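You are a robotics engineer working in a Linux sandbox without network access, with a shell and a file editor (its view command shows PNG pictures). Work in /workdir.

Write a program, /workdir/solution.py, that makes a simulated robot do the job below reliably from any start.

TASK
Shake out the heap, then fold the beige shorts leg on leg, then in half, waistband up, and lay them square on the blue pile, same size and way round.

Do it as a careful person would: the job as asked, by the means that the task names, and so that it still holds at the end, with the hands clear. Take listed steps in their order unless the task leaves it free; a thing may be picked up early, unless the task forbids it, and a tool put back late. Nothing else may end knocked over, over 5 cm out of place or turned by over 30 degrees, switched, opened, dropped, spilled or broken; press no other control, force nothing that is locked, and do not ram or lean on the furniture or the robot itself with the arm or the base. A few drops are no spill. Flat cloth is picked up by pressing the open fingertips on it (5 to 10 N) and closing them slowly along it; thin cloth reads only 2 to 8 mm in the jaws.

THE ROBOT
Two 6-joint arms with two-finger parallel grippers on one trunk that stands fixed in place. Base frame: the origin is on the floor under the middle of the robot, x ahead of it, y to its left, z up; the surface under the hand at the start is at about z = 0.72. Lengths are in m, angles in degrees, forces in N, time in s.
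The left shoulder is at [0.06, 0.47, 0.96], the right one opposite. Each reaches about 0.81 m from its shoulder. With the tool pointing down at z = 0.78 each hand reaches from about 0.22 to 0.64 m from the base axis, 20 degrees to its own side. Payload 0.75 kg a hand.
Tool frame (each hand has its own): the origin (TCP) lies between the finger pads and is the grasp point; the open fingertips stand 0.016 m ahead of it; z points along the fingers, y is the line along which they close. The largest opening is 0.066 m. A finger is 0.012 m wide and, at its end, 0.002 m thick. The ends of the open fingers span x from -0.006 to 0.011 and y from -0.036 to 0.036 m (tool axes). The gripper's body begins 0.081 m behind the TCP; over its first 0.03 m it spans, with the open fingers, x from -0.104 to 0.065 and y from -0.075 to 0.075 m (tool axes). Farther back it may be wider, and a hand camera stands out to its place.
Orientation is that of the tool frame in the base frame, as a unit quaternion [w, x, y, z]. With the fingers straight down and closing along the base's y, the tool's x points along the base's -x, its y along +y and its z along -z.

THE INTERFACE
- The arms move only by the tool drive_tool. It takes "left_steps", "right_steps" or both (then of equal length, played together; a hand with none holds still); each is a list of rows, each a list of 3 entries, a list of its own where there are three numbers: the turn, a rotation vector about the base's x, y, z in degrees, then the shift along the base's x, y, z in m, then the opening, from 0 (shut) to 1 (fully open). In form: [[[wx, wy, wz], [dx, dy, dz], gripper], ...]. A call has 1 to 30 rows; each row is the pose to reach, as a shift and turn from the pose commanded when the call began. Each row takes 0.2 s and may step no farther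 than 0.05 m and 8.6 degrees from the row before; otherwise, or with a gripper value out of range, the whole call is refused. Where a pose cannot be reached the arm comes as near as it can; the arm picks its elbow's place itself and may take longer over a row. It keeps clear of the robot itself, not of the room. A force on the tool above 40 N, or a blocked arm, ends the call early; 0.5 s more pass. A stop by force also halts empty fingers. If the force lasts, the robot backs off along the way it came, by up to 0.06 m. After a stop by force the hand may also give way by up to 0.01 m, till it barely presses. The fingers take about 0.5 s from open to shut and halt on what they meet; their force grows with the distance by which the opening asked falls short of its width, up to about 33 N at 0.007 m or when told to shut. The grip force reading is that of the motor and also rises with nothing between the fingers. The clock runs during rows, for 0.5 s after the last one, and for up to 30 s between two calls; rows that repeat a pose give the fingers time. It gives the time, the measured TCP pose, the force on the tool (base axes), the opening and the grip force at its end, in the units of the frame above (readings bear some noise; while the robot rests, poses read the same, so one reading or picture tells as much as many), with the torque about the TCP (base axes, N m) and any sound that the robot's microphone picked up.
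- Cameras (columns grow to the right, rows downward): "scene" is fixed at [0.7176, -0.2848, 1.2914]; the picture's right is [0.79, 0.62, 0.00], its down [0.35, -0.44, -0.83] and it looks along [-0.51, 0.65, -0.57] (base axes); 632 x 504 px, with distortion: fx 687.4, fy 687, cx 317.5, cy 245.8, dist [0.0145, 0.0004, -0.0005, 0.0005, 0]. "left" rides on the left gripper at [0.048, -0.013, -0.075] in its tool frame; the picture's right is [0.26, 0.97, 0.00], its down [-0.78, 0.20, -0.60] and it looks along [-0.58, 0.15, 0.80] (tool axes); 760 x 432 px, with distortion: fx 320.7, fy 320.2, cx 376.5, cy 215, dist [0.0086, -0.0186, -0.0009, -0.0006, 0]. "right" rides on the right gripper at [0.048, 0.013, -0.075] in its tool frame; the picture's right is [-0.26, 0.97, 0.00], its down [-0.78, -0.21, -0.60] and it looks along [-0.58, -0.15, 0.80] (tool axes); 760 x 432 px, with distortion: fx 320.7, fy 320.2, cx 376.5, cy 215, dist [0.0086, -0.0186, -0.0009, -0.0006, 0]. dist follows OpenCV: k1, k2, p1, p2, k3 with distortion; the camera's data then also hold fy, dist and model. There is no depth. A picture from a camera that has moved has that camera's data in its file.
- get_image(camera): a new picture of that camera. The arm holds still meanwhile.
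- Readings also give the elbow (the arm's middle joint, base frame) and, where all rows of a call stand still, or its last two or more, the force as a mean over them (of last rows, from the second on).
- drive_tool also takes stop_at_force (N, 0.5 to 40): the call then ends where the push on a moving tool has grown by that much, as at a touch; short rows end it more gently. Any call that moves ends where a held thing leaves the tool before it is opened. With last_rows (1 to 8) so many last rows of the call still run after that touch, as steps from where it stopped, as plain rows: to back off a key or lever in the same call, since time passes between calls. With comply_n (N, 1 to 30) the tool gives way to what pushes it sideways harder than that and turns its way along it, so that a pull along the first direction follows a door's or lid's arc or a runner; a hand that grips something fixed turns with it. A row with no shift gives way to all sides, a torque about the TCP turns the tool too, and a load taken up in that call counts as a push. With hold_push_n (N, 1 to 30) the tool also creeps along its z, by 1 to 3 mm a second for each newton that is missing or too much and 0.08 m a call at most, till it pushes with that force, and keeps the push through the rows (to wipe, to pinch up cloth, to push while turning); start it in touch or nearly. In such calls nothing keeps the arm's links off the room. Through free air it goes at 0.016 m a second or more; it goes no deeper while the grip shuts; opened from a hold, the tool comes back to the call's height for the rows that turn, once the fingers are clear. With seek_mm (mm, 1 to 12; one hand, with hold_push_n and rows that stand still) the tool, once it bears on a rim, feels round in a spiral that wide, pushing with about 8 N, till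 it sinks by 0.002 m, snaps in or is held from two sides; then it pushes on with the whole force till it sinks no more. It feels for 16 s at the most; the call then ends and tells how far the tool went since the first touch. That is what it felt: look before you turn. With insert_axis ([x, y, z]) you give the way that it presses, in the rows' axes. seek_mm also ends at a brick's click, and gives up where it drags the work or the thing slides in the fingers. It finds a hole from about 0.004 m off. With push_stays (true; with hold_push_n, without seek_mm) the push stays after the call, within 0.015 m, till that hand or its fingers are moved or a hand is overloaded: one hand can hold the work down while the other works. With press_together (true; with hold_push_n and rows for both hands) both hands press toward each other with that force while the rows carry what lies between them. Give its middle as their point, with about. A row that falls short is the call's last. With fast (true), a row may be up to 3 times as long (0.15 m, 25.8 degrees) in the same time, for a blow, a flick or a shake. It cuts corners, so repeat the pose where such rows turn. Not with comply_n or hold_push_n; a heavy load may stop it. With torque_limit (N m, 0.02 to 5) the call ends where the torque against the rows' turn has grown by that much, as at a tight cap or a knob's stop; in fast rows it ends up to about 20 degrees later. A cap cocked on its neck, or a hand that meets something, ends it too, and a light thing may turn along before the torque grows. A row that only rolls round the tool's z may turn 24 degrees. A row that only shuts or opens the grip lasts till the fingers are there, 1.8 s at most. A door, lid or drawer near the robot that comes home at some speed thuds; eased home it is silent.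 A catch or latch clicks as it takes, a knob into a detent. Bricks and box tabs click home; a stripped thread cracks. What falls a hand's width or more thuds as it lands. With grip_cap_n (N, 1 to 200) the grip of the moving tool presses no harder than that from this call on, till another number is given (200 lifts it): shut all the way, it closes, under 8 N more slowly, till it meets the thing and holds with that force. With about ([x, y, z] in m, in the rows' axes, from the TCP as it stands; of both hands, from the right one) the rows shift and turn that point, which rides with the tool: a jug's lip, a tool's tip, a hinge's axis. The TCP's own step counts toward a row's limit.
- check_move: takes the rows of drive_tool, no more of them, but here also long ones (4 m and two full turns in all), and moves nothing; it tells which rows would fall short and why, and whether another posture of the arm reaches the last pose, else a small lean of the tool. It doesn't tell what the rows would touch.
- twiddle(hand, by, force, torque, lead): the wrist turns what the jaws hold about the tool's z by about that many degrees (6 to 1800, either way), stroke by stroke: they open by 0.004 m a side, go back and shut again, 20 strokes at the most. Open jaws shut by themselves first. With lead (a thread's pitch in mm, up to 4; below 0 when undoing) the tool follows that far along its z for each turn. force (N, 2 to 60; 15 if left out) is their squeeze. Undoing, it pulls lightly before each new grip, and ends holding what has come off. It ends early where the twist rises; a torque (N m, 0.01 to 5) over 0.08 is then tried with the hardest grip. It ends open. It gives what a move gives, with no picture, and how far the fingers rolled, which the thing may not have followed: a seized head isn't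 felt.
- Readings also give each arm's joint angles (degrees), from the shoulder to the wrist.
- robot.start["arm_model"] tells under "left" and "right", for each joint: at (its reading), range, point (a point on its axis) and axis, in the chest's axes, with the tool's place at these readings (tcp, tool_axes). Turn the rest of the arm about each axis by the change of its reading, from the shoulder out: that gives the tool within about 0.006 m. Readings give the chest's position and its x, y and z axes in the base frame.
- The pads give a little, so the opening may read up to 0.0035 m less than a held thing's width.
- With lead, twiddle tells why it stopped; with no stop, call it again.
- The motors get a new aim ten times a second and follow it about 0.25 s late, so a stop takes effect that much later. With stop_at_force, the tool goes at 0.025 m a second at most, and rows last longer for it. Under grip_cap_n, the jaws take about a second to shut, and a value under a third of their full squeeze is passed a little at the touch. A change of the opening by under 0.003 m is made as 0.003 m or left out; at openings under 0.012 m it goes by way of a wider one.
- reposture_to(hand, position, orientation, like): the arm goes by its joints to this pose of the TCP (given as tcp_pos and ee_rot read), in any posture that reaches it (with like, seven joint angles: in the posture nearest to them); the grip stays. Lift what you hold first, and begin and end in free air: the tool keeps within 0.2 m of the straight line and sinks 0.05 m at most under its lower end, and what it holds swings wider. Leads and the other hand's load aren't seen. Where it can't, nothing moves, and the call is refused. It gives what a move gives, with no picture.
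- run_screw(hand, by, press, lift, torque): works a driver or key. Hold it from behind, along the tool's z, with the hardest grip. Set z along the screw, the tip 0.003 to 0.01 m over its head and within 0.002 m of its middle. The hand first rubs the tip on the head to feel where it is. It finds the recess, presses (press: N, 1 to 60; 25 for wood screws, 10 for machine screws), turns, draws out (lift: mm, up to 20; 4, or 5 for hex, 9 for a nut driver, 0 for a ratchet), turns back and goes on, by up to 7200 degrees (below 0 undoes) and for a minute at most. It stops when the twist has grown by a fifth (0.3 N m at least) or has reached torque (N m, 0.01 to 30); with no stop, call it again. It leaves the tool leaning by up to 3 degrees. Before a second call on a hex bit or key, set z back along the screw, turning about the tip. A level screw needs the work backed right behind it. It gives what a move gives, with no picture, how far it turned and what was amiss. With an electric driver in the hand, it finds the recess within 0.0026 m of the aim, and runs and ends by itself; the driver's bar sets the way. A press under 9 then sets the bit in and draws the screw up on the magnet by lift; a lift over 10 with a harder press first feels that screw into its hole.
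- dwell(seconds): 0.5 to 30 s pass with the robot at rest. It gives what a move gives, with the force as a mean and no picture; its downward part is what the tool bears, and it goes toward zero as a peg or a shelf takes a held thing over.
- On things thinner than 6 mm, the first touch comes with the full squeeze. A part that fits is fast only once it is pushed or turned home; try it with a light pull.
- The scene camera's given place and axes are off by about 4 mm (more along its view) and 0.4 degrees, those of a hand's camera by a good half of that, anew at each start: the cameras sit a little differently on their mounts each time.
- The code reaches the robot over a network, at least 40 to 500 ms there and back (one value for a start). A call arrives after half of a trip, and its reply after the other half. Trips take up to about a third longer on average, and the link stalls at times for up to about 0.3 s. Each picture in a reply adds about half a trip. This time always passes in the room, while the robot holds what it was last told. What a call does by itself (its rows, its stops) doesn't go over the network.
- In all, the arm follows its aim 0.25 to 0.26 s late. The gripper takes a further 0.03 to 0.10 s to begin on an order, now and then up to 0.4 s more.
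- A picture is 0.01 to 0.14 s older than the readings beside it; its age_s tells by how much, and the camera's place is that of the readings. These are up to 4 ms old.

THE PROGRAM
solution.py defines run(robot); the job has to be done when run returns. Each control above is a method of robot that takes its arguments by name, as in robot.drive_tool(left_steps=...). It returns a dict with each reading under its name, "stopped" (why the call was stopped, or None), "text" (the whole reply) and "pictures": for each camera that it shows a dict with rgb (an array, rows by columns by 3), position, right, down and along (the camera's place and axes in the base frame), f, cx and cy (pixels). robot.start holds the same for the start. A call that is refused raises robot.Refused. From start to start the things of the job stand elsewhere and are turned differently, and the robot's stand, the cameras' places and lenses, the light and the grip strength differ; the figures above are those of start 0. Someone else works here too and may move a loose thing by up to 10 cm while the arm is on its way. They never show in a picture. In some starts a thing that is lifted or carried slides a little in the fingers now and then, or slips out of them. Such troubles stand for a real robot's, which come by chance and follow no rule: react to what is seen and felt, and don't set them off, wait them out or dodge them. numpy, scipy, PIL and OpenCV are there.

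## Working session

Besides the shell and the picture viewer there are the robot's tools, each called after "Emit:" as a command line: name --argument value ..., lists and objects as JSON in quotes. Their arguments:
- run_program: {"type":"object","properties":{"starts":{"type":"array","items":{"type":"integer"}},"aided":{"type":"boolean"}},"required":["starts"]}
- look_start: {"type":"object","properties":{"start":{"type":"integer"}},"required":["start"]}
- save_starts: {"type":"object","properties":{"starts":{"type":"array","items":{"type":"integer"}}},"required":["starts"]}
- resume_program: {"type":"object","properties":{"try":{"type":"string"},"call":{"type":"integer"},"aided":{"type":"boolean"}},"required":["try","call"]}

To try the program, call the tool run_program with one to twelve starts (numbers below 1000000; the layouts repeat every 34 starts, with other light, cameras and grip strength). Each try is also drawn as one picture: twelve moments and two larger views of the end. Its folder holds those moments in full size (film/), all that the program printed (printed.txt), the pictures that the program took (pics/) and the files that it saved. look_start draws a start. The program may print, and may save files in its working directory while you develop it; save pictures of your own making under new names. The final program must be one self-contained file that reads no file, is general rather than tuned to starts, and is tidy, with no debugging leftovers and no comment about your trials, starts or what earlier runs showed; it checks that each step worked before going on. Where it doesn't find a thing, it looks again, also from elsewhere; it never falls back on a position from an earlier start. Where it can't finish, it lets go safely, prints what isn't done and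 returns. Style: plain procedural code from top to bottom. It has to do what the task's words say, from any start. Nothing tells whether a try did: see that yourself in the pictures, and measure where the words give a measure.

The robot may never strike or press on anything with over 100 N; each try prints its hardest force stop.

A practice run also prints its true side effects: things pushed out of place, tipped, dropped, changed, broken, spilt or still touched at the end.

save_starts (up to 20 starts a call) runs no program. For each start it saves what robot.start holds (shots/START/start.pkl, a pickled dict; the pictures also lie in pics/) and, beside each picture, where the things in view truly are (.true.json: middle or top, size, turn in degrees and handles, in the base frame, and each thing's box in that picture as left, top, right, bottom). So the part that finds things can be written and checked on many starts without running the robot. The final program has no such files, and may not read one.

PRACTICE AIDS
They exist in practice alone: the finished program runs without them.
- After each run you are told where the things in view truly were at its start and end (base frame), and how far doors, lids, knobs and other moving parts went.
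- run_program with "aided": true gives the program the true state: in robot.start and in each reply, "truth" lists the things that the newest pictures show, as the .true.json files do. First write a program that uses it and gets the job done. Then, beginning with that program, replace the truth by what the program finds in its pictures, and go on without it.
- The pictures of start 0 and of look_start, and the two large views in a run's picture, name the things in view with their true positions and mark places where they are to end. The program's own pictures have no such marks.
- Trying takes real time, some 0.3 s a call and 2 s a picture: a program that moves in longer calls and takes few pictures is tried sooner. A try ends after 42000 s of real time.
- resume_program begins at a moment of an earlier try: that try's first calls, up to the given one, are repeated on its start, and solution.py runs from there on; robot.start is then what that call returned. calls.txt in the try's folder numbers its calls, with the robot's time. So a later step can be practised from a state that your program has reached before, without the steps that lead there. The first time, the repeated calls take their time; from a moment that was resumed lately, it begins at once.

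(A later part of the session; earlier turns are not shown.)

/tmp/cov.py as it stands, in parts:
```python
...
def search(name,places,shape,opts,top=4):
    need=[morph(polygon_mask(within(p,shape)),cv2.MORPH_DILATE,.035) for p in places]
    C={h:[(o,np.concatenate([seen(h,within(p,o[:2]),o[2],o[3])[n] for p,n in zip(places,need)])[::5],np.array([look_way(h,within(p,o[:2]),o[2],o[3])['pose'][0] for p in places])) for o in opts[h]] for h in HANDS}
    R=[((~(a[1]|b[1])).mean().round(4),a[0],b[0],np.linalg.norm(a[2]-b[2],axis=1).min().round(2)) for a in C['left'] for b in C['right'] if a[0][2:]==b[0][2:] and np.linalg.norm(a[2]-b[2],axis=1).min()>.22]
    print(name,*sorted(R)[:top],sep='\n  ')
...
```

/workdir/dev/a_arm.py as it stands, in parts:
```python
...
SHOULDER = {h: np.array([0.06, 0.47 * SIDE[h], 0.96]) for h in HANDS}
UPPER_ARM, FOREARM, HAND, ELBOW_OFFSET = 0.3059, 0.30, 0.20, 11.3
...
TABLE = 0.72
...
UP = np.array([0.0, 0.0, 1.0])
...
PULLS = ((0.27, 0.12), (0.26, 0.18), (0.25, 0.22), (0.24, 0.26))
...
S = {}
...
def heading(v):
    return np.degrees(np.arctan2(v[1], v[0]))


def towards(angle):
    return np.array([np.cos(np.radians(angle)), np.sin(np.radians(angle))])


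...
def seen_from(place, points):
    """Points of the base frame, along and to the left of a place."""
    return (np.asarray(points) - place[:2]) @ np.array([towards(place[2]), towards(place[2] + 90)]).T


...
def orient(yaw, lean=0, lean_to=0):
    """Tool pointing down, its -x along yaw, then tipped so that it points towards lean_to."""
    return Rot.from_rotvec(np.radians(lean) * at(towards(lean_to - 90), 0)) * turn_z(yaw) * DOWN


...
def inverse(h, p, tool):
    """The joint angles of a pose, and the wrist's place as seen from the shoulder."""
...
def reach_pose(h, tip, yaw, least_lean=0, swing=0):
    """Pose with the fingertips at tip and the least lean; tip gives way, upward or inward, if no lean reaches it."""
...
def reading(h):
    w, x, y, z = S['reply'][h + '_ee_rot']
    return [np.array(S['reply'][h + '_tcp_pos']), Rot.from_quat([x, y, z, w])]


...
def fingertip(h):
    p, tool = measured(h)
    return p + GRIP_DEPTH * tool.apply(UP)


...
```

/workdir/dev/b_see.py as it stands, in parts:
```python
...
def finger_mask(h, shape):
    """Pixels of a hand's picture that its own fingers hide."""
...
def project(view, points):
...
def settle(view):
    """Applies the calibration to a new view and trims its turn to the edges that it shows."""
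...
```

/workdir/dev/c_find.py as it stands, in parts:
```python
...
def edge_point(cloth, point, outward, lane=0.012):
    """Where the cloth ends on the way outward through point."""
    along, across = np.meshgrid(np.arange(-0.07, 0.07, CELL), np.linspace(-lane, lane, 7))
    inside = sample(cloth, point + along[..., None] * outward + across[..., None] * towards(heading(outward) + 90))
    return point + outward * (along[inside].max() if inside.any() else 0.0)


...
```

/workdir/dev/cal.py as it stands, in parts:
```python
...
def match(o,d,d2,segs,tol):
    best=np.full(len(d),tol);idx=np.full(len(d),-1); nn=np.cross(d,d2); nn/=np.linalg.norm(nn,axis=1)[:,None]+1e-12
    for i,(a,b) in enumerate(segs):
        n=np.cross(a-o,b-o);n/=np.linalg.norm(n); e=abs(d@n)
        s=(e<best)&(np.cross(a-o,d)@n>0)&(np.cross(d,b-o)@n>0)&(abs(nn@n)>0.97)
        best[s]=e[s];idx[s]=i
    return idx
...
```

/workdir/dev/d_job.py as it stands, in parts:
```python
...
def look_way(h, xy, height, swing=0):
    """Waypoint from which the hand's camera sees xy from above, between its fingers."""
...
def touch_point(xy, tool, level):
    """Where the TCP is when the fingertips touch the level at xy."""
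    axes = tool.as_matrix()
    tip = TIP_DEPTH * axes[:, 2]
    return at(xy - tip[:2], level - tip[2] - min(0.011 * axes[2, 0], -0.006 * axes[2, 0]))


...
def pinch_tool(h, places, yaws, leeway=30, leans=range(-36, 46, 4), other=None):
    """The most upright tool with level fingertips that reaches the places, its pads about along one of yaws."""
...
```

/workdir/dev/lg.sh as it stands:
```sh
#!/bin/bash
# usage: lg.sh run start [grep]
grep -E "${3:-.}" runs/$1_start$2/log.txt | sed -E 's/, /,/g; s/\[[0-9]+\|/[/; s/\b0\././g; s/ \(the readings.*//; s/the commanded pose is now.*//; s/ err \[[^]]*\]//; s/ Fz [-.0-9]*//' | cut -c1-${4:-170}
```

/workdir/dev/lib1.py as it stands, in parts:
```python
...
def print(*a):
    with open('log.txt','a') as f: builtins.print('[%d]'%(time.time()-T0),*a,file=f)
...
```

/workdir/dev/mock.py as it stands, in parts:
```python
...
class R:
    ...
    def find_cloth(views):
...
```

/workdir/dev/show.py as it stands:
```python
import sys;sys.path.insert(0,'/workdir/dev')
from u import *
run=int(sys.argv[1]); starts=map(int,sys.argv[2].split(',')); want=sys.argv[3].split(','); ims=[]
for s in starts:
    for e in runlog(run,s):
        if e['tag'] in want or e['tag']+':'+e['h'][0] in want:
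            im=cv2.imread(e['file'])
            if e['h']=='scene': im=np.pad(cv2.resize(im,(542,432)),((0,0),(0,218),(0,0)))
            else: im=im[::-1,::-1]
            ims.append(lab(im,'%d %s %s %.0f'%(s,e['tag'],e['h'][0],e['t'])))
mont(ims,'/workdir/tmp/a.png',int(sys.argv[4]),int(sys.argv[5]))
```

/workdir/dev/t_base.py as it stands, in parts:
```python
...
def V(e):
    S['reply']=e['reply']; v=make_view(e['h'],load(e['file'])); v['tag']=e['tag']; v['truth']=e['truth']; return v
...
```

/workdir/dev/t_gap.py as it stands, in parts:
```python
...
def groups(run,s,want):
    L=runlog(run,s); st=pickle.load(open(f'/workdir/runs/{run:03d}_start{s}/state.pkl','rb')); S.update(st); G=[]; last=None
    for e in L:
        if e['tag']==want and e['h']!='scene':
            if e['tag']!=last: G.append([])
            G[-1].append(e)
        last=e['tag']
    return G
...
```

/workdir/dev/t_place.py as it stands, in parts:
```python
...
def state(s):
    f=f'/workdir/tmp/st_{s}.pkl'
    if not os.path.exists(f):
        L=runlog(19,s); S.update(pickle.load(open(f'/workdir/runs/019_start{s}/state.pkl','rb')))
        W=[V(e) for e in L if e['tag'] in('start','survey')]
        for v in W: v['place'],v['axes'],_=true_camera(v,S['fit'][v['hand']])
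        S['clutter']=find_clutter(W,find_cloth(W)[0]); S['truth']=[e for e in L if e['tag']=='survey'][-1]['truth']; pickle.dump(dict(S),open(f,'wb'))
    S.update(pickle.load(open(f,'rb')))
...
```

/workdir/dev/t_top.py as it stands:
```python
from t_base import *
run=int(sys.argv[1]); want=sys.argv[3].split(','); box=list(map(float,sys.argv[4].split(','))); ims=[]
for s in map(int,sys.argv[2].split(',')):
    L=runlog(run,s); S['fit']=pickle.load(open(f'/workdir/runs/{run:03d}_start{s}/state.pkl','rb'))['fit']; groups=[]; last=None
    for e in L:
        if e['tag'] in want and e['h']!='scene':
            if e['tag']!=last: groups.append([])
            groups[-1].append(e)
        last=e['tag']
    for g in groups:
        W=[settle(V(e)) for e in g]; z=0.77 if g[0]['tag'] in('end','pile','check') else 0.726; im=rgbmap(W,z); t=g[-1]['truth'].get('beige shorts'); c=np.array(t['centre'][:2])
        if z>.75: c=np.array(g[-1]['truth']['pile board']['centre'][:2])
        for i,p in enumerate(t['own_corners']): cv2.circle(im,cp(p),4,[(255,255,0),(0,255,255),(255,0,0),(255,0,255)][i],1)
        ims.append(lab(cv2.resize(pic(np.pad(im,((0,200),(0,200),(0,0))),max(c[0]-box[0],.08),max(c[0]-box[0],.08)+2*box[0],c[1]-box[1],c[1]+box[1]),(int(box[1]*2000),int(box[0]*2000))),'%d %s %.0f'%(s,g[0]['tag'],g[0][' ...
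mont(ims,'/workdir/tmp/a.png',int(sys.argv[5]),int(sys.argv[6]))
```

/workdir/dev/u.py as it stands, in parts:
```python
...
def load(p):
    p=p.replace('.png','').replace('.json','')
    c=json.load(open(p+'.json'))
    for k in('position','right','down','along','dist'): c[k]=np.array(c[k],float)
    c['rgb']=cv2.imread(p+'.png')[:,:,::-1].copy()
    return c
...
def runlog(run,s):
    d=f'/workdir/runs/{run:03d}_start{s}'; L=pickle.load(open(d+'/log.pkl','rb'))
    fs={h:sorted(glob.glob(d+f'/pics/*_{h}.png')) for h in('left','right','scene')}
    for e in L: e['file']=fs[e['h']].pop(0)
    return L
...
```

```bash
cd /workdir; ls runs/022_start17; grep -n "" runs/022_start17/calls.txt | sed -n '84,98p' | cut -c1-260; cat > dev/t_moved.py <<'EOF'
import pickle,glob,numpy as np
for d in sorted(glob.glob('/workdir/runs/0[12]*_start*/log.pkl')):
    L=pickle.load(open(d,'rb')); last={}; out=[]
    for e in L:
        for n,t in e['truth'].items():
            if 'beige' in n: continue
            c=np.array(t['centre'][:2])
            if n in last and np.linalg.norm(c-last[n][0])>0.012: out.append('%s %d-%d %s %s'%(n[:6],last[n][1],e['t'],e['tag'],((c-last[n][0])*1000).astype(int).tolist()))
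            if n not in last or t is not last[n][2]: last[n]=(c,e['t'],t)
    if out: print(d.split('/')[-2],'; '.join(out))
EOF
python3 dev/t_moved.py | cut -c1-200
```

```text
calls.txt
film
film.png
log.pkl
log.txt
pics
printed.txt
solution.py
state.pkl
84:84 137.9 s drive_tool
85:85 139.3 s drive_tool
86:86 140.9 s drive_tool
87:87 141.1 s get_image
88:88 142.4 s drive_tool
89:89 143.7 s drive_tool
90:90 143.8 s get_image
91:91 145.0 s drive_tool
92:92 146.2 s drive_tool
93:93 146.3 s get_image
94:94 147.5 s drive_tool
95:95 148.3 s drive_tool
96:96 149.2 s drive_tool
97:97 150.6 s drive_tool
98:98 150.8 s get_image
019_start0 folded 189-191 carry [-56, -4]
020_start10 folded 205-217 carry [14, -7]; pile b 205-217 carry [13, -7]
020_start14 folded 184-188 carry [-37, 1]; folded 191-194 carry [-37, 3]
020_start27 folded 173-176 carry [-84, 22]
020_start8 folded 176-179 carry [-35, 11]; folded 179-181 carry [-44, 1]
021_start0 folded 179-182 carry [-21, 0]
021_start10 work b 114-139 pile [3, -14]
```

```bash
cd /workdir; python3 - <<'EOF'
import pickle
for r in ('019','020','021','022'):
  L=pickle.load(open(f'runs/{r}_start6/log.pkl','rb'))
  last=None
  for e in L:
    b=e['truth'].get('work basket'); c=b and (b['centre'],b['yaw'])
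    if c!=last: print(r,round(e['t']),e['tag'],c); last=c
EOF
ls runs | grep -c start; dev/lg.sh 022 6 "." 150 | grep -v -E "TRUTH|corner" | sed -n '1,200p' | grep -E "survey|fling|flat|centre|inseams|STOP|hung|laid|span"
```

```text
019 0 start ([0.573, -0.131, 0.765], -9.0)
020 0 start ([0.573, -0.131, 0.765], -9.0)
020 128 hover ([0.572, -0.132, 0.765], -9.0)
021 0 start ([0.573, -0.131, 0.765], -9.0)
022 0 start ([0.573, -0.131, 0.765], -9.0)
165
[15.9] survey .136 [-.006,.431] [.404,.635,.274,.317,12.724] [.4,.1,-.4,-2.2,-.5,-1.3] [-2.1,-.4,.2,5.1,.8,2.8]
[83.2] fling [.31,.13,5.0] .27
[95.1] flat [.266,.323] [.298,-.038] .362 .908
[116.1] fling [.31,.13,5.0] .27
[126.8] flat [.256,.303] [.306,-.063] .369 .955
[126.8] centre [.277,.119] [.727,.181] .454
[151.2] inseams [.68,.169] .12 [.657,.169] [.658,.163] .006
[163.5] STOPPED stopped in row 5 (left hand): the held thing left the tool; 
[174.3] hung left [.316,.394,1.191] r [-.1,-1.4,.3] w 3.8 g 14.1
[174.3] hung right [.354,-.002,1.161] r [-1.3,-.6,.1] w 4.0 g 13.7
[174.3] span .407 .394
[179.7] laid left [.507,.42,.77] r [.2,-1.2,-.1] w 3.8 g 14.2
[179.7] laid right [.546,.021,.796] r [-2.1,-.5,.4] w 4.0 g 14.0
[188.7] pile [.407,.633,.278,.309,15.255] {'name': 'folded blue shorts','centre': [.401,.631,.752],'size': [.317,.278,.016],'yaw': -74.0,'tilt': 0,'fo
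[223.1] STOPPED None row 14 (row 14: the arm would meet the robot's body; short by .025 m and .0 degrees) [12,14]
[231.9] STOPPED None row 14 (row 14: the arm would meet the robot's body; short by .01 m and .0 degrees) [12,14]
[240.7] STOPPED None row 14 (row 14: the arm would meet the robot's body; short by .015 m and .0 degrees) [12,14]
```

View /workdir/runs/022_start6/film.png

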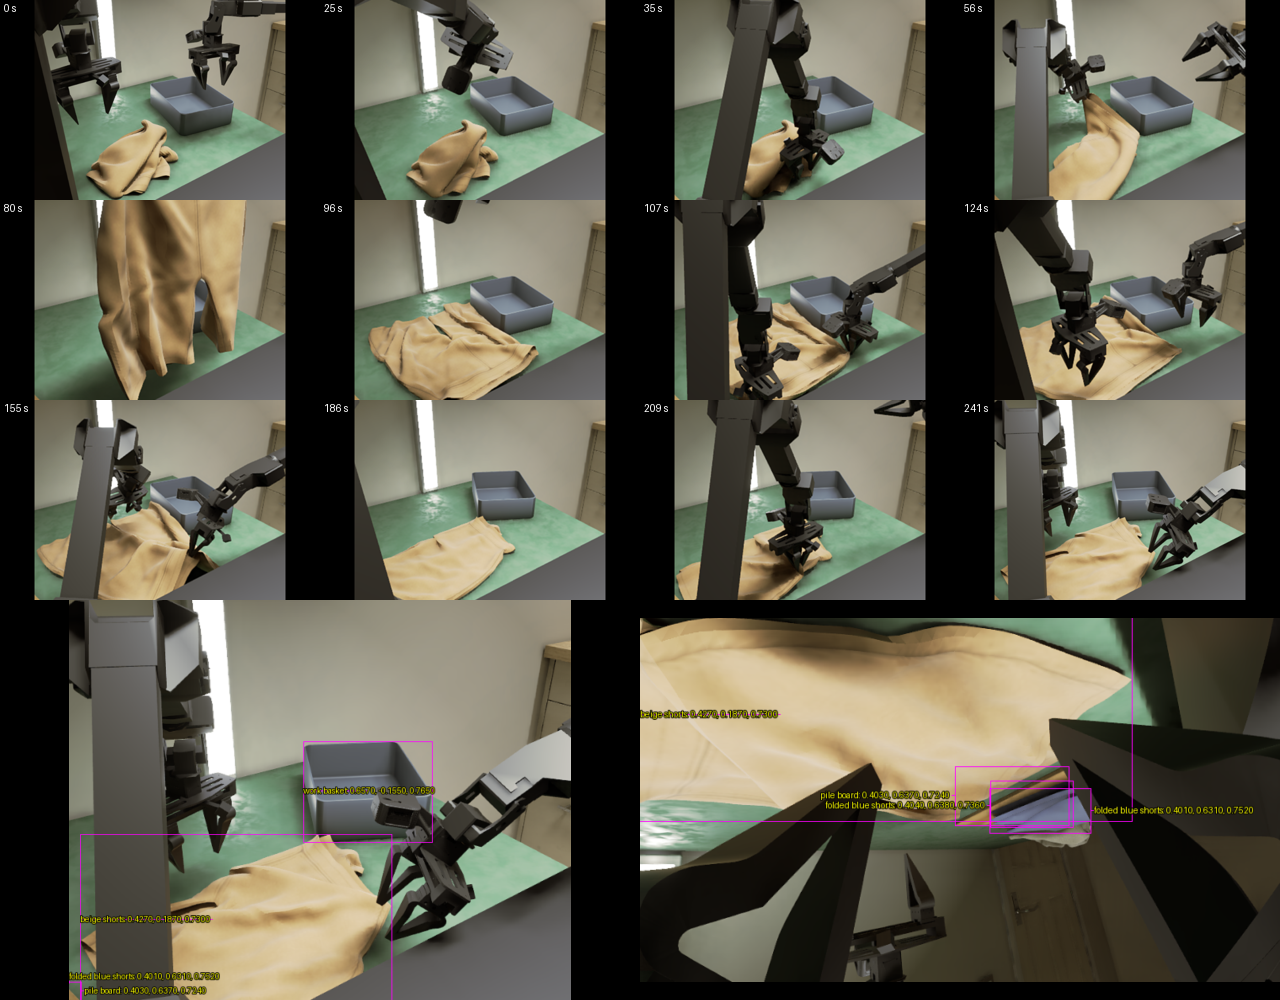

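```bash
cd /workdir/dev; cat > t_arm.py <<'EOF'
from t_base import *
exec(open('/workdir/dev/d_job.py').read())
def skel(h,p,tool):
    q,w=inverse(h,p,tool); el=SHOULDER[h]+UPPER_ARM*Rot.from_euler('ZY',[q[0],q[1]+ELBOW_OFFSET],degrees=True).apply(UP)
    return np.r_[np.linspace(el,w+SHOULDER[h],6),p+tool.apply([[0,0,-.14],[0,.05,-.09],[0,-.05,-.09],[-.085,0,-.11],[.04,0,-.09],[0,0,-.03]])]
names='el f1 f2 f3 f4 wr h y+ y- motor cam fing'.split()
def gap(a,b):
    d=np.linalg.norm(skel('left',*a)[:,None]-skel('right',*b),axis=2); i,j=np.unravel_index(d.argmin(),d.shape); return round(d.min(),3),names[i],names[j]
if __name__=='__main__':
  for s in (17,5,3,12,27,10):
    for e in runlog(22,s):
        if e['h']!='scene' and e['t']>40:
            S['reply']=e['reply']; g=gap(reading('left'),reading('right'))
            if g[0]<.13: print(s,int(e['t']),e['tag'],g,reading('left')[0],reading('right')[0])
  def hov(h,xy,yaw,lean):
    t=orient(yaw,lean,yaw); p=touch_point(np.array(xy),t,TABLE); back=-t.apply(UP) if t.apply([1,0,0])[2]<0 else UP; return [(p+.09*back+.08*UP,t),(p+.09*back,t),(p,t)]
  for n,a,b in(('21/12',((.517,0),-12,28),((.287,.048),-12,0)),('22/3',((.56,.057),-4,28),((.325,.032),6,8)),('22/27 ok',((.571,.139),5,12),((.34,.119),25,28))):
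    print(n,[gap(x,y) for x,y in zip(hov('left',*a),hov('right',*b))])
EOF
python3 t_arm.py; cd ..; dev/lg.sh 022 3 "ridge" | sed -n 2,3p
```

```text
17 140 gap0 (0.11, 'motor', 'motor') [ 0.53 -0.02  1.05] [0.27 0.03 0.83]
17 143 gap1 (0.096, 'motor', 'motor') [ 0.53 -0.02  1.05] [0.26 0.03 0.89]
17 146 gap2 (0.083, 'wr', 'motor') [ 0.53 -0.02  1.05] [0.25 0.03 0.93]
17 150 gap3 (0.074, 'wr', 'motor') [ 0.53 -0.02  1.04] [0.25 0.03 0.93]
5 134 gap0 (0.122, 'motor', 'motor') [0.53 0.01 1.05] [0.27 0.03 0.83]
5 137 gap1 (0.11, 'motor', 'motor') [0.53 0.01 1.05] [0.26 0.03 0.89]
5 139 gap2 (0.079, 'wr', 'motor') [0.53 0.01 1.05] [0.25 0.03 0.93]
5 142 gap3 (0.076, 'wr', 'motor') [0.53 0.01 1.05] [0.25 0.03 0.94]
3 113 gap0 (0.123, 'motor', 'motor') [ 0.49 -0.02  1.06] [ 0.27 -0.02  0.84]
3 116 gap1 (0.09, 'y+', 'motor') [ 0.49 -0.02  1.06] [ 0.26 -0.02  0.89]
3 118 gap2 (0.083, 'y+', 'motor') [ 0.49 -0.02  1.06] [ 0.25 -0.02  0.93]
3 121 gap3 (0.082, 'h', 'motor') [ 0.49 -0.02  1.06] [ 0.25 -0.02  0.94]
12 109 gap0 (0.123, 'motor', 'motor') [0.54 0.   1.07] [0.27 0.05 0.83]
12 112 gap1 (0.101, 'motor', 'motor') [0.54 0.   1.07] [0.27 0.05 0.89]
12 114 gap2 (0.099, 'wr', 'motor') [0.54 0.   1.07] [0.26 0.05 0.93]
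27 108 gap1 (0.124, 'motor', 'motor') [0.56 0.02 1.04] [0.27 0.05 0.88]
27 111 gap2 (0.121, 'wr', 'motor') [0.56 0.02 1.04] [0.26 0.06 0.93]
27 114 hover (0.12, 'f4', 'motor') [0.52 0.08 0.8 ] [0.26 0.06 0.93]
10 114 gap1 (0.104, 'motor', 'motor') [0.54 0.01 1.05] [0.27 0.06 0.88]
21/12 [(0.035, 'h', 'motor'), (0.035, 'h', 'motor'), (0.079, 'h', 'motor')]
22/3 [(0.068, 'wr', 'motor'), (0.068, 'wr', 'motor'), (0.092, 'wr', 'motor')]
22/27 ok [(0.155, 'f3', 'motor'), (0.169, 'f3', 'motor'), (0.149, 'f3', 'motor')]
[153.8] ridge left [.564,.057] 0 36
[153.8] ridge right [.323,.032] 0 8
```

```bash
cd /workdir; cat > dev/t_b.py <<'EOF'
import re,sys,glob
for run in sys.argv[1].split(','):
  for d in sorted(glob.glob(f'/workdir/runs/{run}_start*/log.txt')):
    on=False; rid={}; out=[]; cur={}
    for l in open(d):
        m=re.match(r'\[\d+\|([\d.]+)\] +(\w+) ?(.*)',l); k,r=m[2],m[3]; n=re.findall(r'-?\d+\.?\d*',r)
        if k=='doubled': on=True; rid={}; out.append('W%s'%n[6])
        if k in('folded','flat'): on=False
        if not on: continue
        h=r.split(' ')[0]
        if k=='ridge': rid.setdefault(h,'/'.join(n[2:4]))
        if k=='press': cur[h]='%s %s F%s'%(h[0],rid.get(h),n[9])
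        if k=='shut': cur[h]+=' F%s w%s'%(n[9],n[10])
        if k=='lift' and (h=='right' or len(cur)==1): out.append('['+cur[h]+'>'+n[10]+']'); cur={}
    if out: print(d.split('/')[-2],' '.join(out))
EOF
python3 dev/t_b.py 021,022
```

```text
021_start0 W0.276 [r None F14.0 F3.5 w6.7>6.7]
021_start1 W0.238 [r None F15.2 F-2.8 w3.8>4.3] [r 30/44 F13.3 F2.0 w7.0>7.0]
021_start10 W0.268 [r None F12.5 F-2.2 w6.7>6.1]
021_start12 W0.274 W0.278 W0.276 [r None F7.6 F0.7 w0.0>0.0]
021_start14 W0.272 [r None F12.1 F-0.9 w8.7>9.3] [l 0/4 F12.3 F1.7 w7.2>7.0]
021_start21 W0.236 W0.234 W0.236
021_start27 W0.278 [r None F11.5 F-0.5 w5.3>5.7] [l 0/8 F11.9 F4.1 w8.6>7.6]
021_start6 W0.242 W0.242 W0.23
021_start8 W0.282 [r None F13.7 F5.6 w3.4>3.8]
022_start0 W0.28 [r 20/36 F12.5 F-3.7 w3.8>4.1] [r 20/36 F14.2 F1.2 w8.5>4.9]
022_start1 W0.286 [r 40/32 F10.9 F3.4 w8.4>5.8]
022_start10 W0.278 [r 30/32 F11.7 F3.1 w7.2>6.4]
022_start12 W0.252
022_start14 W0.25 [r 10/28 F10.9 F6.6 w3.8>4.1] [r 10/28 F13.4 F4.3 w3.8>4.3]
022_start21 W0.282 [l 0/0 F6.1 F-0.9 w4.6>4.0] W0.346
022_start27 W0.274 [r 20/32 F10.2 F7.1 w6.7>6.5]
022_start3 W0.28 W0.276 W0.278 W0.278
022_start6 W0.268 [l 0/0 F4.1 F-2.2 w4.2>5.1] W0.314 W0.314 W0.312
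022_start8 W0.262 [r 20/32 F12.7 F4.4 w6.1>6.1]
```

```bash
cd /workdir/dev; cat > t_n.py <<'EOF'
from t_base import *
import re
run=int(sys.argv[1])
for s in map(int,sys.argv[2].split(',')):
    L=runlog(run,s); S.update(pickle.load(open(f'/workdir/runs/{run:03d}_start{s}/state.pkl','rb'))); txt=open(f'/workdir/runs/{run:03d}_start{s}/log.txt').read()
    if '] centre' not in txt: continue
    t0=float(re.search(r'\|([\d.]+)\] centre',txt)[1]); rest=txt[txt.index('] centre'):]; num=lambda l:np.array(list(map(float,re.findall(r'-?\d+\.?\d*',l))))
    w=num(rest.split('\n')[0])[:2]; rid=num(re.search(r'ridge right(.*)',rest)[1]); t=[e for e in L if e['t']<=t0+.1][-1]['truth']['beige shorts']; c=np.array(t['own_corners'])
    f=np.r_[t['neck'][:2],heading(c[3]-c[2])-90]; g=[e for e in L if e['tag']=='gap0'][0]; S['reply']=g['reply']; tip=fingertip('right'); n=np.array(g['truth']['beige shorts']['neck'])
    o='%2d seen-N %s mid-N %s aim %s off/lean %s gap0: N-tip %s'%(s,(seen_from(f,w)*1e3).astype(int),(seen_from(f,(c[2,:2]+c[3,:2])/2)*1e3).astype(int),(seen_from(f,rid[:2])*1e3).astype(int),rid[2:].astype(int),((n-tip)*1e3).astype(int))
    for e in L:
        if e['tag']=='line':
            t=e['truth']['beige shorts']; c=np.array(t['own_corners']); S['reply']=e['reply']; o+=' hang dz H1,H2,W2,W1,N %s'%((np.r_[c[:2,2]-fingertip('left')[2],np.r_[c[2:,2],t['neck'][2]]-fingertip('right')[2]])*1e3).astype(int); break
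    print(o)
EOF
python3 t_n.py 22 0,1,6,8,12,14,10,21,3,27; python3 t_top.py 22 21,6,12,5,17,1 flat,gap0 0.33,0.4 4 400
```

```text
 0 seen-N [-25  27] mid-N [-18  23] aim [ 4 27] off/lean [20 20] gap0: N-tip [-2 -9  2] hang dz H1,H2,W2,W1,N [-236 -236 -150 -162    6]
 1 seen-N [ 0 19] mid-N [-3 14] aim [35 18] off/lean [30 28] gap0: N-tip [-26 -14  13] hang dz H1,H2,W2,W1,N [-225 -249 -143 -170   15]
 6 seen-N [-20  24] mid-N [-11  16] aim [ 9 23] off/lean [20 24] gap0: N-tip [-5 -8  9] hang dz H1,H2,W2,W1,N [-206 -237 -133 -176    9]
 8 seen-N [-2 18] mid-N [-4 16] aim [16 18] off/lean [ 0 12] gap0: N-tip [-11  -8   9] hang dz H1,H2,W2,W1,N [-219 -242 -177 -168   13]
12 seen-N [-3 33] mid-N [ 2 25] aim [15 34] off/lean [0 4] gap0: N-tip [-10   1  -6] hang dz H1,H2,W2,W1,N [-205 -207 -186 -139   -4]
14 seen-N [-29  28] mid-N [-24  16] aim [-4 29] off/lean [10 24] gap0: N-tip [  7 -11 -15] hang dz H1,H2,W2,W1,N [-236 -247 -138 -164  -17]
10 seen-N [-25  32] mid-N [-21  17] aim [-6 32] off/lean [ 0 12] gap0: N-tip [  9 -18  -5] hang dz H1,H2,W2,W1,N [-236 -239 -144 -145   -7]
21 seen-N [-100    4] mid-N [-49  13] aim [-65   3] off/lean [30 24] gap0: N-tip [ 79  13 -12] hang dz H1,H2,W2,W1,N [-224 -233 -120 -189  -13]
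 3 seen-N [ 1 22] mid-N [-10  13] aim [21 24] off/lean [0 0] gap0: N-tip [-17  -1  -3] hang dz H1,H2,W2,W1,N [-210 -226 -163 -143    2]
27 seen-N [-27  12] mid-N [-23  -3] aim [-8 12] off/lean [0 8] gap0: N-tip [ 12 -15   7] hang dz H1,H2,W2,W1,N [-230 -247 -139 -159    6]
```

View /workdir/tmp/a.png

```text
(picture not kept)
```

```bash
cd /workdir; dev/lg.sh 022 14 "\|(4[4-9]|5[0-9])\." 130 | grep -v "corner  "; dev/lg.sh 022 21 "\|(5[7-9]|6[0-9]|7[0-4])\." 130| grep -v "corner  "; cd dev; cat > t_hem.py <<'EOF'
from t_arm import *
from t_place import state
def cam(p,tool):
    M=tool.as_matrix(); ax=np.array([[.26,.97,0],[-.78,.2,-.6],[-.58,.15,.8]])@M.T
    return dict(place=p+M@[.048,-.013,-.075],axes=ax,f=320,fy=320,cx=376,cy=215,dist=np.zeros(5))
state(5); S['reply']={'left_width':.066}; fm=finger_mask('left',(432,760))
def vis(v,P):
    uv=np.round(project(v,P)).astype(int); ok=(uv[:,0]>=0)&(uv[:,0]<760)&(uv[:,1]>=0)&(uv[:,1]<432); ok[ok]=~fm[uv[ok,1],uv[ok,0]]; return ok.mean()
for y in (-.02,.04,.13):
  R=[reach_pose('right',[x,y,TABLE+z],5,36) for x,z in PULLS]
  for sw in (30,10,0,-15):
    for hh in (.41,.48):
      for dx,dy in((.34,0),(.36,.06)):
        w=look_way('left',np.array([.28+dx,y+.03+dy]),hh,sw)['pose'][:2]; v=cam(*w); P=np.array([[x,y+.03+d,.726] for x in np.arange(.54,.76,.02) for d in np.arange(-.1,.101,.02)])
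        print(y,sw,hh,dx,'vis %.2f'%vis(v,P),[gap(w,r)[0] for r in R[1:]],end=' | ')
    print()
  for r,x in zip(R,(.68,.64,.605,.575)):
    m=np.array([x,y+.02]); t=pinch_tool('left',[m],[5],20)
    if t is not None: p=touch_point(m,t,TABLE); print('   pinch',x,[gap((p+d,t),r)[0] for d in(0,-.09*t.apply(UP),-.09*t.apply(UP)+.08*UP)])
EOF
python3 t_hem.py
```

```text
[45.1]   TRUTH fan3 [[.501,.217,.721],[.342,.425,.762],[.334,.036,.723],[.601,.047,.844]] neck [.44,-.012,.744] top .857 open .42 
[45.1]    corner * [.335,.037] 94 round 2.8 runs [.078,.056] span .309
[48.3] track [.0,.0] .972
[49.6] low right [.342,.039,.763] r [-.5,.7,-.0] w 48.1 g .1
[51.3] STOPPED stopped in row 6 (right hand): the force on the tool passed its limit at 40 N
[53.5] press right [.348,.047,.742] r [-.3,-.4,.6] w 46.1 g 2.0
[56.3] shut right [.351,.048,.742] r [-.3,-.4,-.4] w 2.0 g 15.3
[57.9] lift right [.349,.046,.77] r [.3,.4,-.2] w 2.0 g 14.7
[58.1] track [.0,.0] .973
[59.9] low right [.386,.051,.764] r [-.4,1.0,.1] w 48.0 g .1
[62.4] press right [.389,.062,.743] r [-.2,-1.2,.2] w 46.4 g 1.8
[65.5] STOPPED stopped in row 5 (right hand): the force on the tool passed its limit at 40 N
[67.8] shut right [.393,.058,.742] r [.1,-.3,-.0] w 3.7 g 13.1
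[69.7] lift right [.389,.055,.774] r [.4,.9,-.4] w 3.7 g 13.2
-0.02 30 0.41 0.34 vis 1.00 [0.058, 0.05, 0.052] | -0.02 30 0.41 0.36 vis 0.98 [0.117, 0.108, 0.097] | -0.02 30 0.48 0.34 vis 1.00 [0.081, 0.057, 0.039] | -0.02 30 0.48 0.36 vis 1.00 [0.118, 0.086, 0.064] | 
-0.02 10 0.41 0.34 vis 1.00 [0.148, 0.147, 0.157] | -0.02 10 0.41 0.36 vis 0.95 [0.188, 0.188, 0.197] | -0.02 10 0.48 0.34 vis 1.00 [0.154, 0.132, 0.12] | -0.02 10 0.48 0.36 vis 0.99 [0.186, 0.169, 0.161] | 
-0.02 0 0.41 0.34 vis 1.00 [0.149, 0.148, 0.157] | -0.02 0 0.41 0.36 vis 0.96 [0.192, 0.192, 0.201] | -0.02 0 0.48 0.34 vis 1.00 [0.172, 0.152, 0.14] | -0.02 0 0.48 0.36 vis 1.00 [0.205, 0.19, 0.182] | 
-0.02 -15 0.41 0.34 vis 1.00 [0.188, 0.187, 0.195] | -0.02 -15 0.41 0.36 vis 0.97 [0.232, 0.233, 0.24] | -0.02 -15 0.48 0.34 vis 1.00 [0.209, 0.194, 0.186] | -0.02 -15 0.48 0.36 vis 1.00 [0.244, 0.233, 0.227] | 
0.04 30 0.41 0.34 vis 1.00 [0.102, 0.078, 0.055] | 0.04 30 0.41 0.36 vis 0.95 [0.152, 0.131, 0.12] | 0.04 30 0.48 0.34 vis 1.00 [0.088, 0.066, 0.066] | 0.04 30 0.48 0.36 vis 1.00 [0.138, 0.128, 0.115] | 
0.04 10 0.41 0.34 vis 1.00 [0.145, 0.144, 0.153] | 0.04 10 0.41 0.36 vis 0.94 [0.203, 0.203, 0.206] | 0.04 10 0.48 0.34 vis 1.00 [0.167, 0.148, 0.137] | 0.04 10 0.48 0.36 vis 0.99 [0.198, 0.183, 0.176] | 
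0.04 0 0.41 0.34 vis 0.00 [0.401, 0.39, 0.382] | 0.04 0 0.41 0.36 vis 0.95 [0.218, 0.219, 0.226] | 0.04 0 0.48 0.34 vis 1.00 [0.161, 0.138, 0.125] | 0.04 0 0.48 0.36 vis 0.99 [0.197, 0.18, 0.172] | 
0.04 -15 0.41 0.34 vis 1.00 [0.184, 0.183, 0.191] | 0.04 -15 0.41 0.36 vis 0.95 [0.226, 0.226, 0.233] | 0.04 -15 0.48 0.34 vis 1.00 [0.2, 0.184, 0.175] | 0.04 -15 0.48 0.36 vis 0.99 [0.24, 0.228, 0.222] | 
   pinch 0.605 [0.194, 0.156, 0.139]
   pinch 0.575 [0.21, 0.187, 0.168]
0.13 30 0.41 0.34 vis 1.00 [0.134, 0.118, 0.096] | 0.13 30 0.41 0.36 vis 0.94 [0.19, 0.169, 0.157] | 0.13 30 0.48 0.34 vis 1.00 [0.117, 0.102, 0.103] | 0.13 30 0.48 0.36 vis 1.00 [0.151, 0.142, 0.133] | 
0.13 10 0.41 0.34 vis 1.00 [0.168, 0.162, 0.149] | 0.13 10 0.41 0.36 vis 0.94 [0.204, 0.198, 0.189] | 0.13 10 0.48 0.34 vis 1.00 [0.165, 0.15, 0.14] | 0.13 10 0.48 0.36 vis 1.00 [0.22, 0.208, 0.203] | 
0.13 0 0.41 0.34 vis 1.00 [0.202, 0.201, 0.189] | 0.13 0 0.41 0.36 vis 0.94 [0.237, 0.238, 0.229] | 0.13 0 0.48 0.34 vis 1.00 [0.205, 0.19, 0.182] | 0.13 0 0.48 0.36 vis 0.99 [0.183, 0.165, 0.156] | 
0.13 -15 0.41 0.34 vis 1.00 [0.19, 0.189, 0.196] | 0.13 -15 0.41 0.36 vis 0.95 [0.242, 0.242, 0.248] | 0.13 -15 0.48 0.34 vis 1.00 [0.214, 0.199, 0.192] | 0.13 -15 0.48 0.36 vis 0.99 [0.247, 0.235, 0.229] | 
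   pinch 0.68 [0.195, 0.169, 0.188]
   pinch 0.64 [0.19, 0.158, 0.169]
   pinch 0.605 [0.2, 0.176, 0.183]
   pinch 0.575 [0.202, 0.193, 0.189]
```

```bash
cd /workdir; dev/lg.sh 022 21 "\|(5[4-7]|7[5-9]|8[0-9])\." 170; python3 dev/show.py 22 21 fan3,spread 3 500
```

```text
[54.2]   TRUTH fan3 [[.488,.156,.721],[.257,.453,.723],[.375,.051,.725],[.599,.064,.84]] neck [.508,.0,.752] top .861 open .38  
[54.2]    corner   [.538,.228] 128 round 6.8 runs [.056,.076] span .205
[54.2]    corner   [.452,.39] 107 round 4.1 runs [.068,.084] span .367
[54.2]    corner   [.253,.467] 70 round 5.8 runs [.092,.05] span .539
[54.2]    corner * [.375,.054] 100 round 3.4 runs [.118,.06] span .268
[77.2] shake left [.26,.307,1.301] r [.0,-.5,.1] w 3.8 g 12.6
[77.2] shake right [.294,-.048,1.32] r [-2.4,-.6,-.6] w 3.5 g 12.8
[77.2]   TRUTH spread [[.298,.284,.855],[.27,-.086,.862],[.305,-.058,1.311],[.286,.298,1.285]] neck [.346,.12,1.271] top 1.324 open .16  
[77.2] fling [.31,.13,5.0] .27
[89.1] flat [.269,.326] [.342,-.057] .39 .965
[89.1]   TRUTH flat [[.683,.443,.723],[.741,-.019,.722],[.358,-.027,.775],[.314,.312,.736]] neck [.378,.131,.741] top .775 open .76  
```

View /workdir/tmp/a.png

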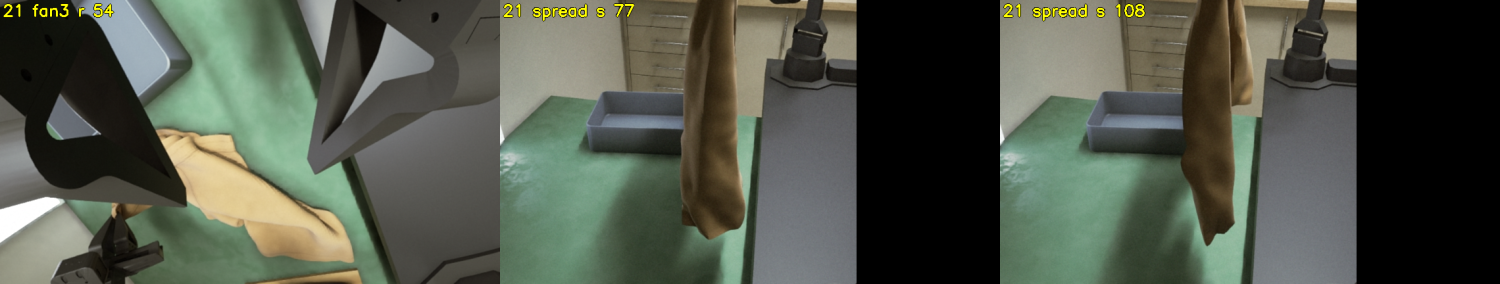

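```bash
cd /workdir/dev; cat t_gap.py | head -14; cat > t_len.py <<'EOF'
from t_base import *
from t_gap import groups
import re
for run in map(int,sys.argv[1].split(',')):
  for d in sorted(glob.glob(f'/workdir/runs/{run:03d}_start*')):
    s=int(d.split('start')[1]); out=[]
    for g,l in zip(groups(run,s,'flat'),re.findall(r'\] flat (.*)',open(d+'/log.txt').read())):
        n=np.array(list(map(float,re.findall(r'-?\d+\.?\d*',l)))); left,right=n[:2],n[2:4]; cloth,_=find_cloth([settle(V(e)) for e in g]); down=towards(heading(left-right)-90)
        waist=edge_point(cloth,(left+right)/2,-down); hem=edge_point(cloth,waist+.478*down,down,.07); t=g[-1]['truth']['beige shorts']
        out.append('%.3f/%.3f(N%+d)'%(n[4],(hem-waist)@down,(t['neck'][:2]-waist)@down*1000))
    print(run,s,' '.join(out).replace('0.','.'))
EOF
python3 t_len.py 21,22
```

```text
from t_base import *
def groups(run,s,want):
    L=runlog(run,s); st=pickle.load(open(f'/workdir/runs/{run:03d}_start{s}/state.pkl','rb')); S.update(st); G=[]; last=None
    for e in L:
        if e['tag']==want and e['h']!='scene':
            if e['tag']!=last: G.append([])
            G[-1].append(e)
        last=e['tag']
    return G
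if __name__=='__main__':
  for run,ss in((19,(0,1,8,12,14,10,27)),(18,(0,1,14,10,3))):
    for s in ss:
      for g in groups(run,s,'flat'):
        cloth,bare=find_cloth([settle(V(e)) for e in g]); t=g[-1]['truth']['beige shorts']; c=np.array(t['own_corners'])[:,:2]
21 0 .356/.448(N+19) .377/.468(N+7)
21 1 .379/.462(N+19) .381/.458(N+0)
21 10 .353/.464(N+42) .377/.456(N+30)
21 12 .344/.458(N+18) .384/.468(N+3)
21 14 .347/.468(N+59) .365/.458(N+26)
21 17 
21 21 .383/.464(N+20) .380/.462(N+4)
21 27 .369/.468(N+39) .378/.466(N+10)
21 3 .356/.452(N+5)
21 5 .243/.478(N+208)
21 6 .364/.458(N+14) .374/.424(N-1)
21 8 .360/.450(N+6) .368/.458(N+5)
22 0 .360/.460(N+26) .367/.470(N+25)
22 1 .366/.466(N+9) .387/.448(N+1)
22 10 .354/.468(N+43) .372/.466(N+25)
22 12 .348/.456(N+6) .385/.474(N+3)
22 14 .370/.456(N+23) .377/.460(N+28)
22 17 .340/.462(N+16) .347/.464(N+5) .357/.466(N+4)
22 21 .390/.416(N+76) .406/.410(N+100)
22 27 .355/.464(N+55) .378/.464(N+27)
22 3 .352/.452(N+13) .376/.458(N-3)
22 5 .362/.454(N+19) .377/.450(N+0)
22 6 .362/.474(N+25) .369/.454(N+20)
22 8 .360/.456(N+8) .380/.470(N+2)
```

```bash
cd /workdir; for s in 27 10 8; do dev/lg.sh 022 $s "\] (folded|towed)" 140 | head -4; done
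```

```text
[170.1] folded [.462,.14,-33.0] grip [-.122,.114]
[176.8] towed .0 aim [.435,.476,-39.021] hand [.433,.47,.798] seen [.433,.312,-47.021] grip [-.115,.108]
[178.5] towed .001 aim [.427,.559,-40.968] hand [.426,.55,.798] seen [.44,.392,-41.968] grip [-.116,.109]
[180.1] towed .005 aim [.375,.606,-27.303] hand [.377,.598,.799] seen [.432,.446,-27.303] grip [-.118,.11]
[176.1] folded [.49,.111,-24.0] grip [-.118,.109]
[183.0] towed .0 aim [.46,.421,-39.59] hand [.463,.415,.796] seen [.466,.262,-46.59] grip [-.114,.103]
[184.7] towed .005 aim [.452,.494,-39.939] hand [.456,.485,.796] seen [.474,.33,-41.939] grip [-.117,.103]
[186.3] towed .007 aim [.4,.537,-26.417] hand [.406,.529,.797] seen [.463,.385,-26.417] grip [-.115,.104]
[171.6] folded [.487,.151,-30.0] grip [-.124,.101]
[178.3] towed .0 aim [.46,.478,-43.282] hand [.455,.47,.796] seen [.464,.315,-46.282] grip [-.118,.101]
[180.0] towed .002 aim [.438,.555,-38.321] hand [.435,.546,.797] seen [.476,.396,-35.321] grip [-.12,.099]
[181.9] towed .0 aim [.378,.596,-21.367] hand [.377,.59,.799] seen [.457,.458,-19.367] grip [-.119,.097]
```

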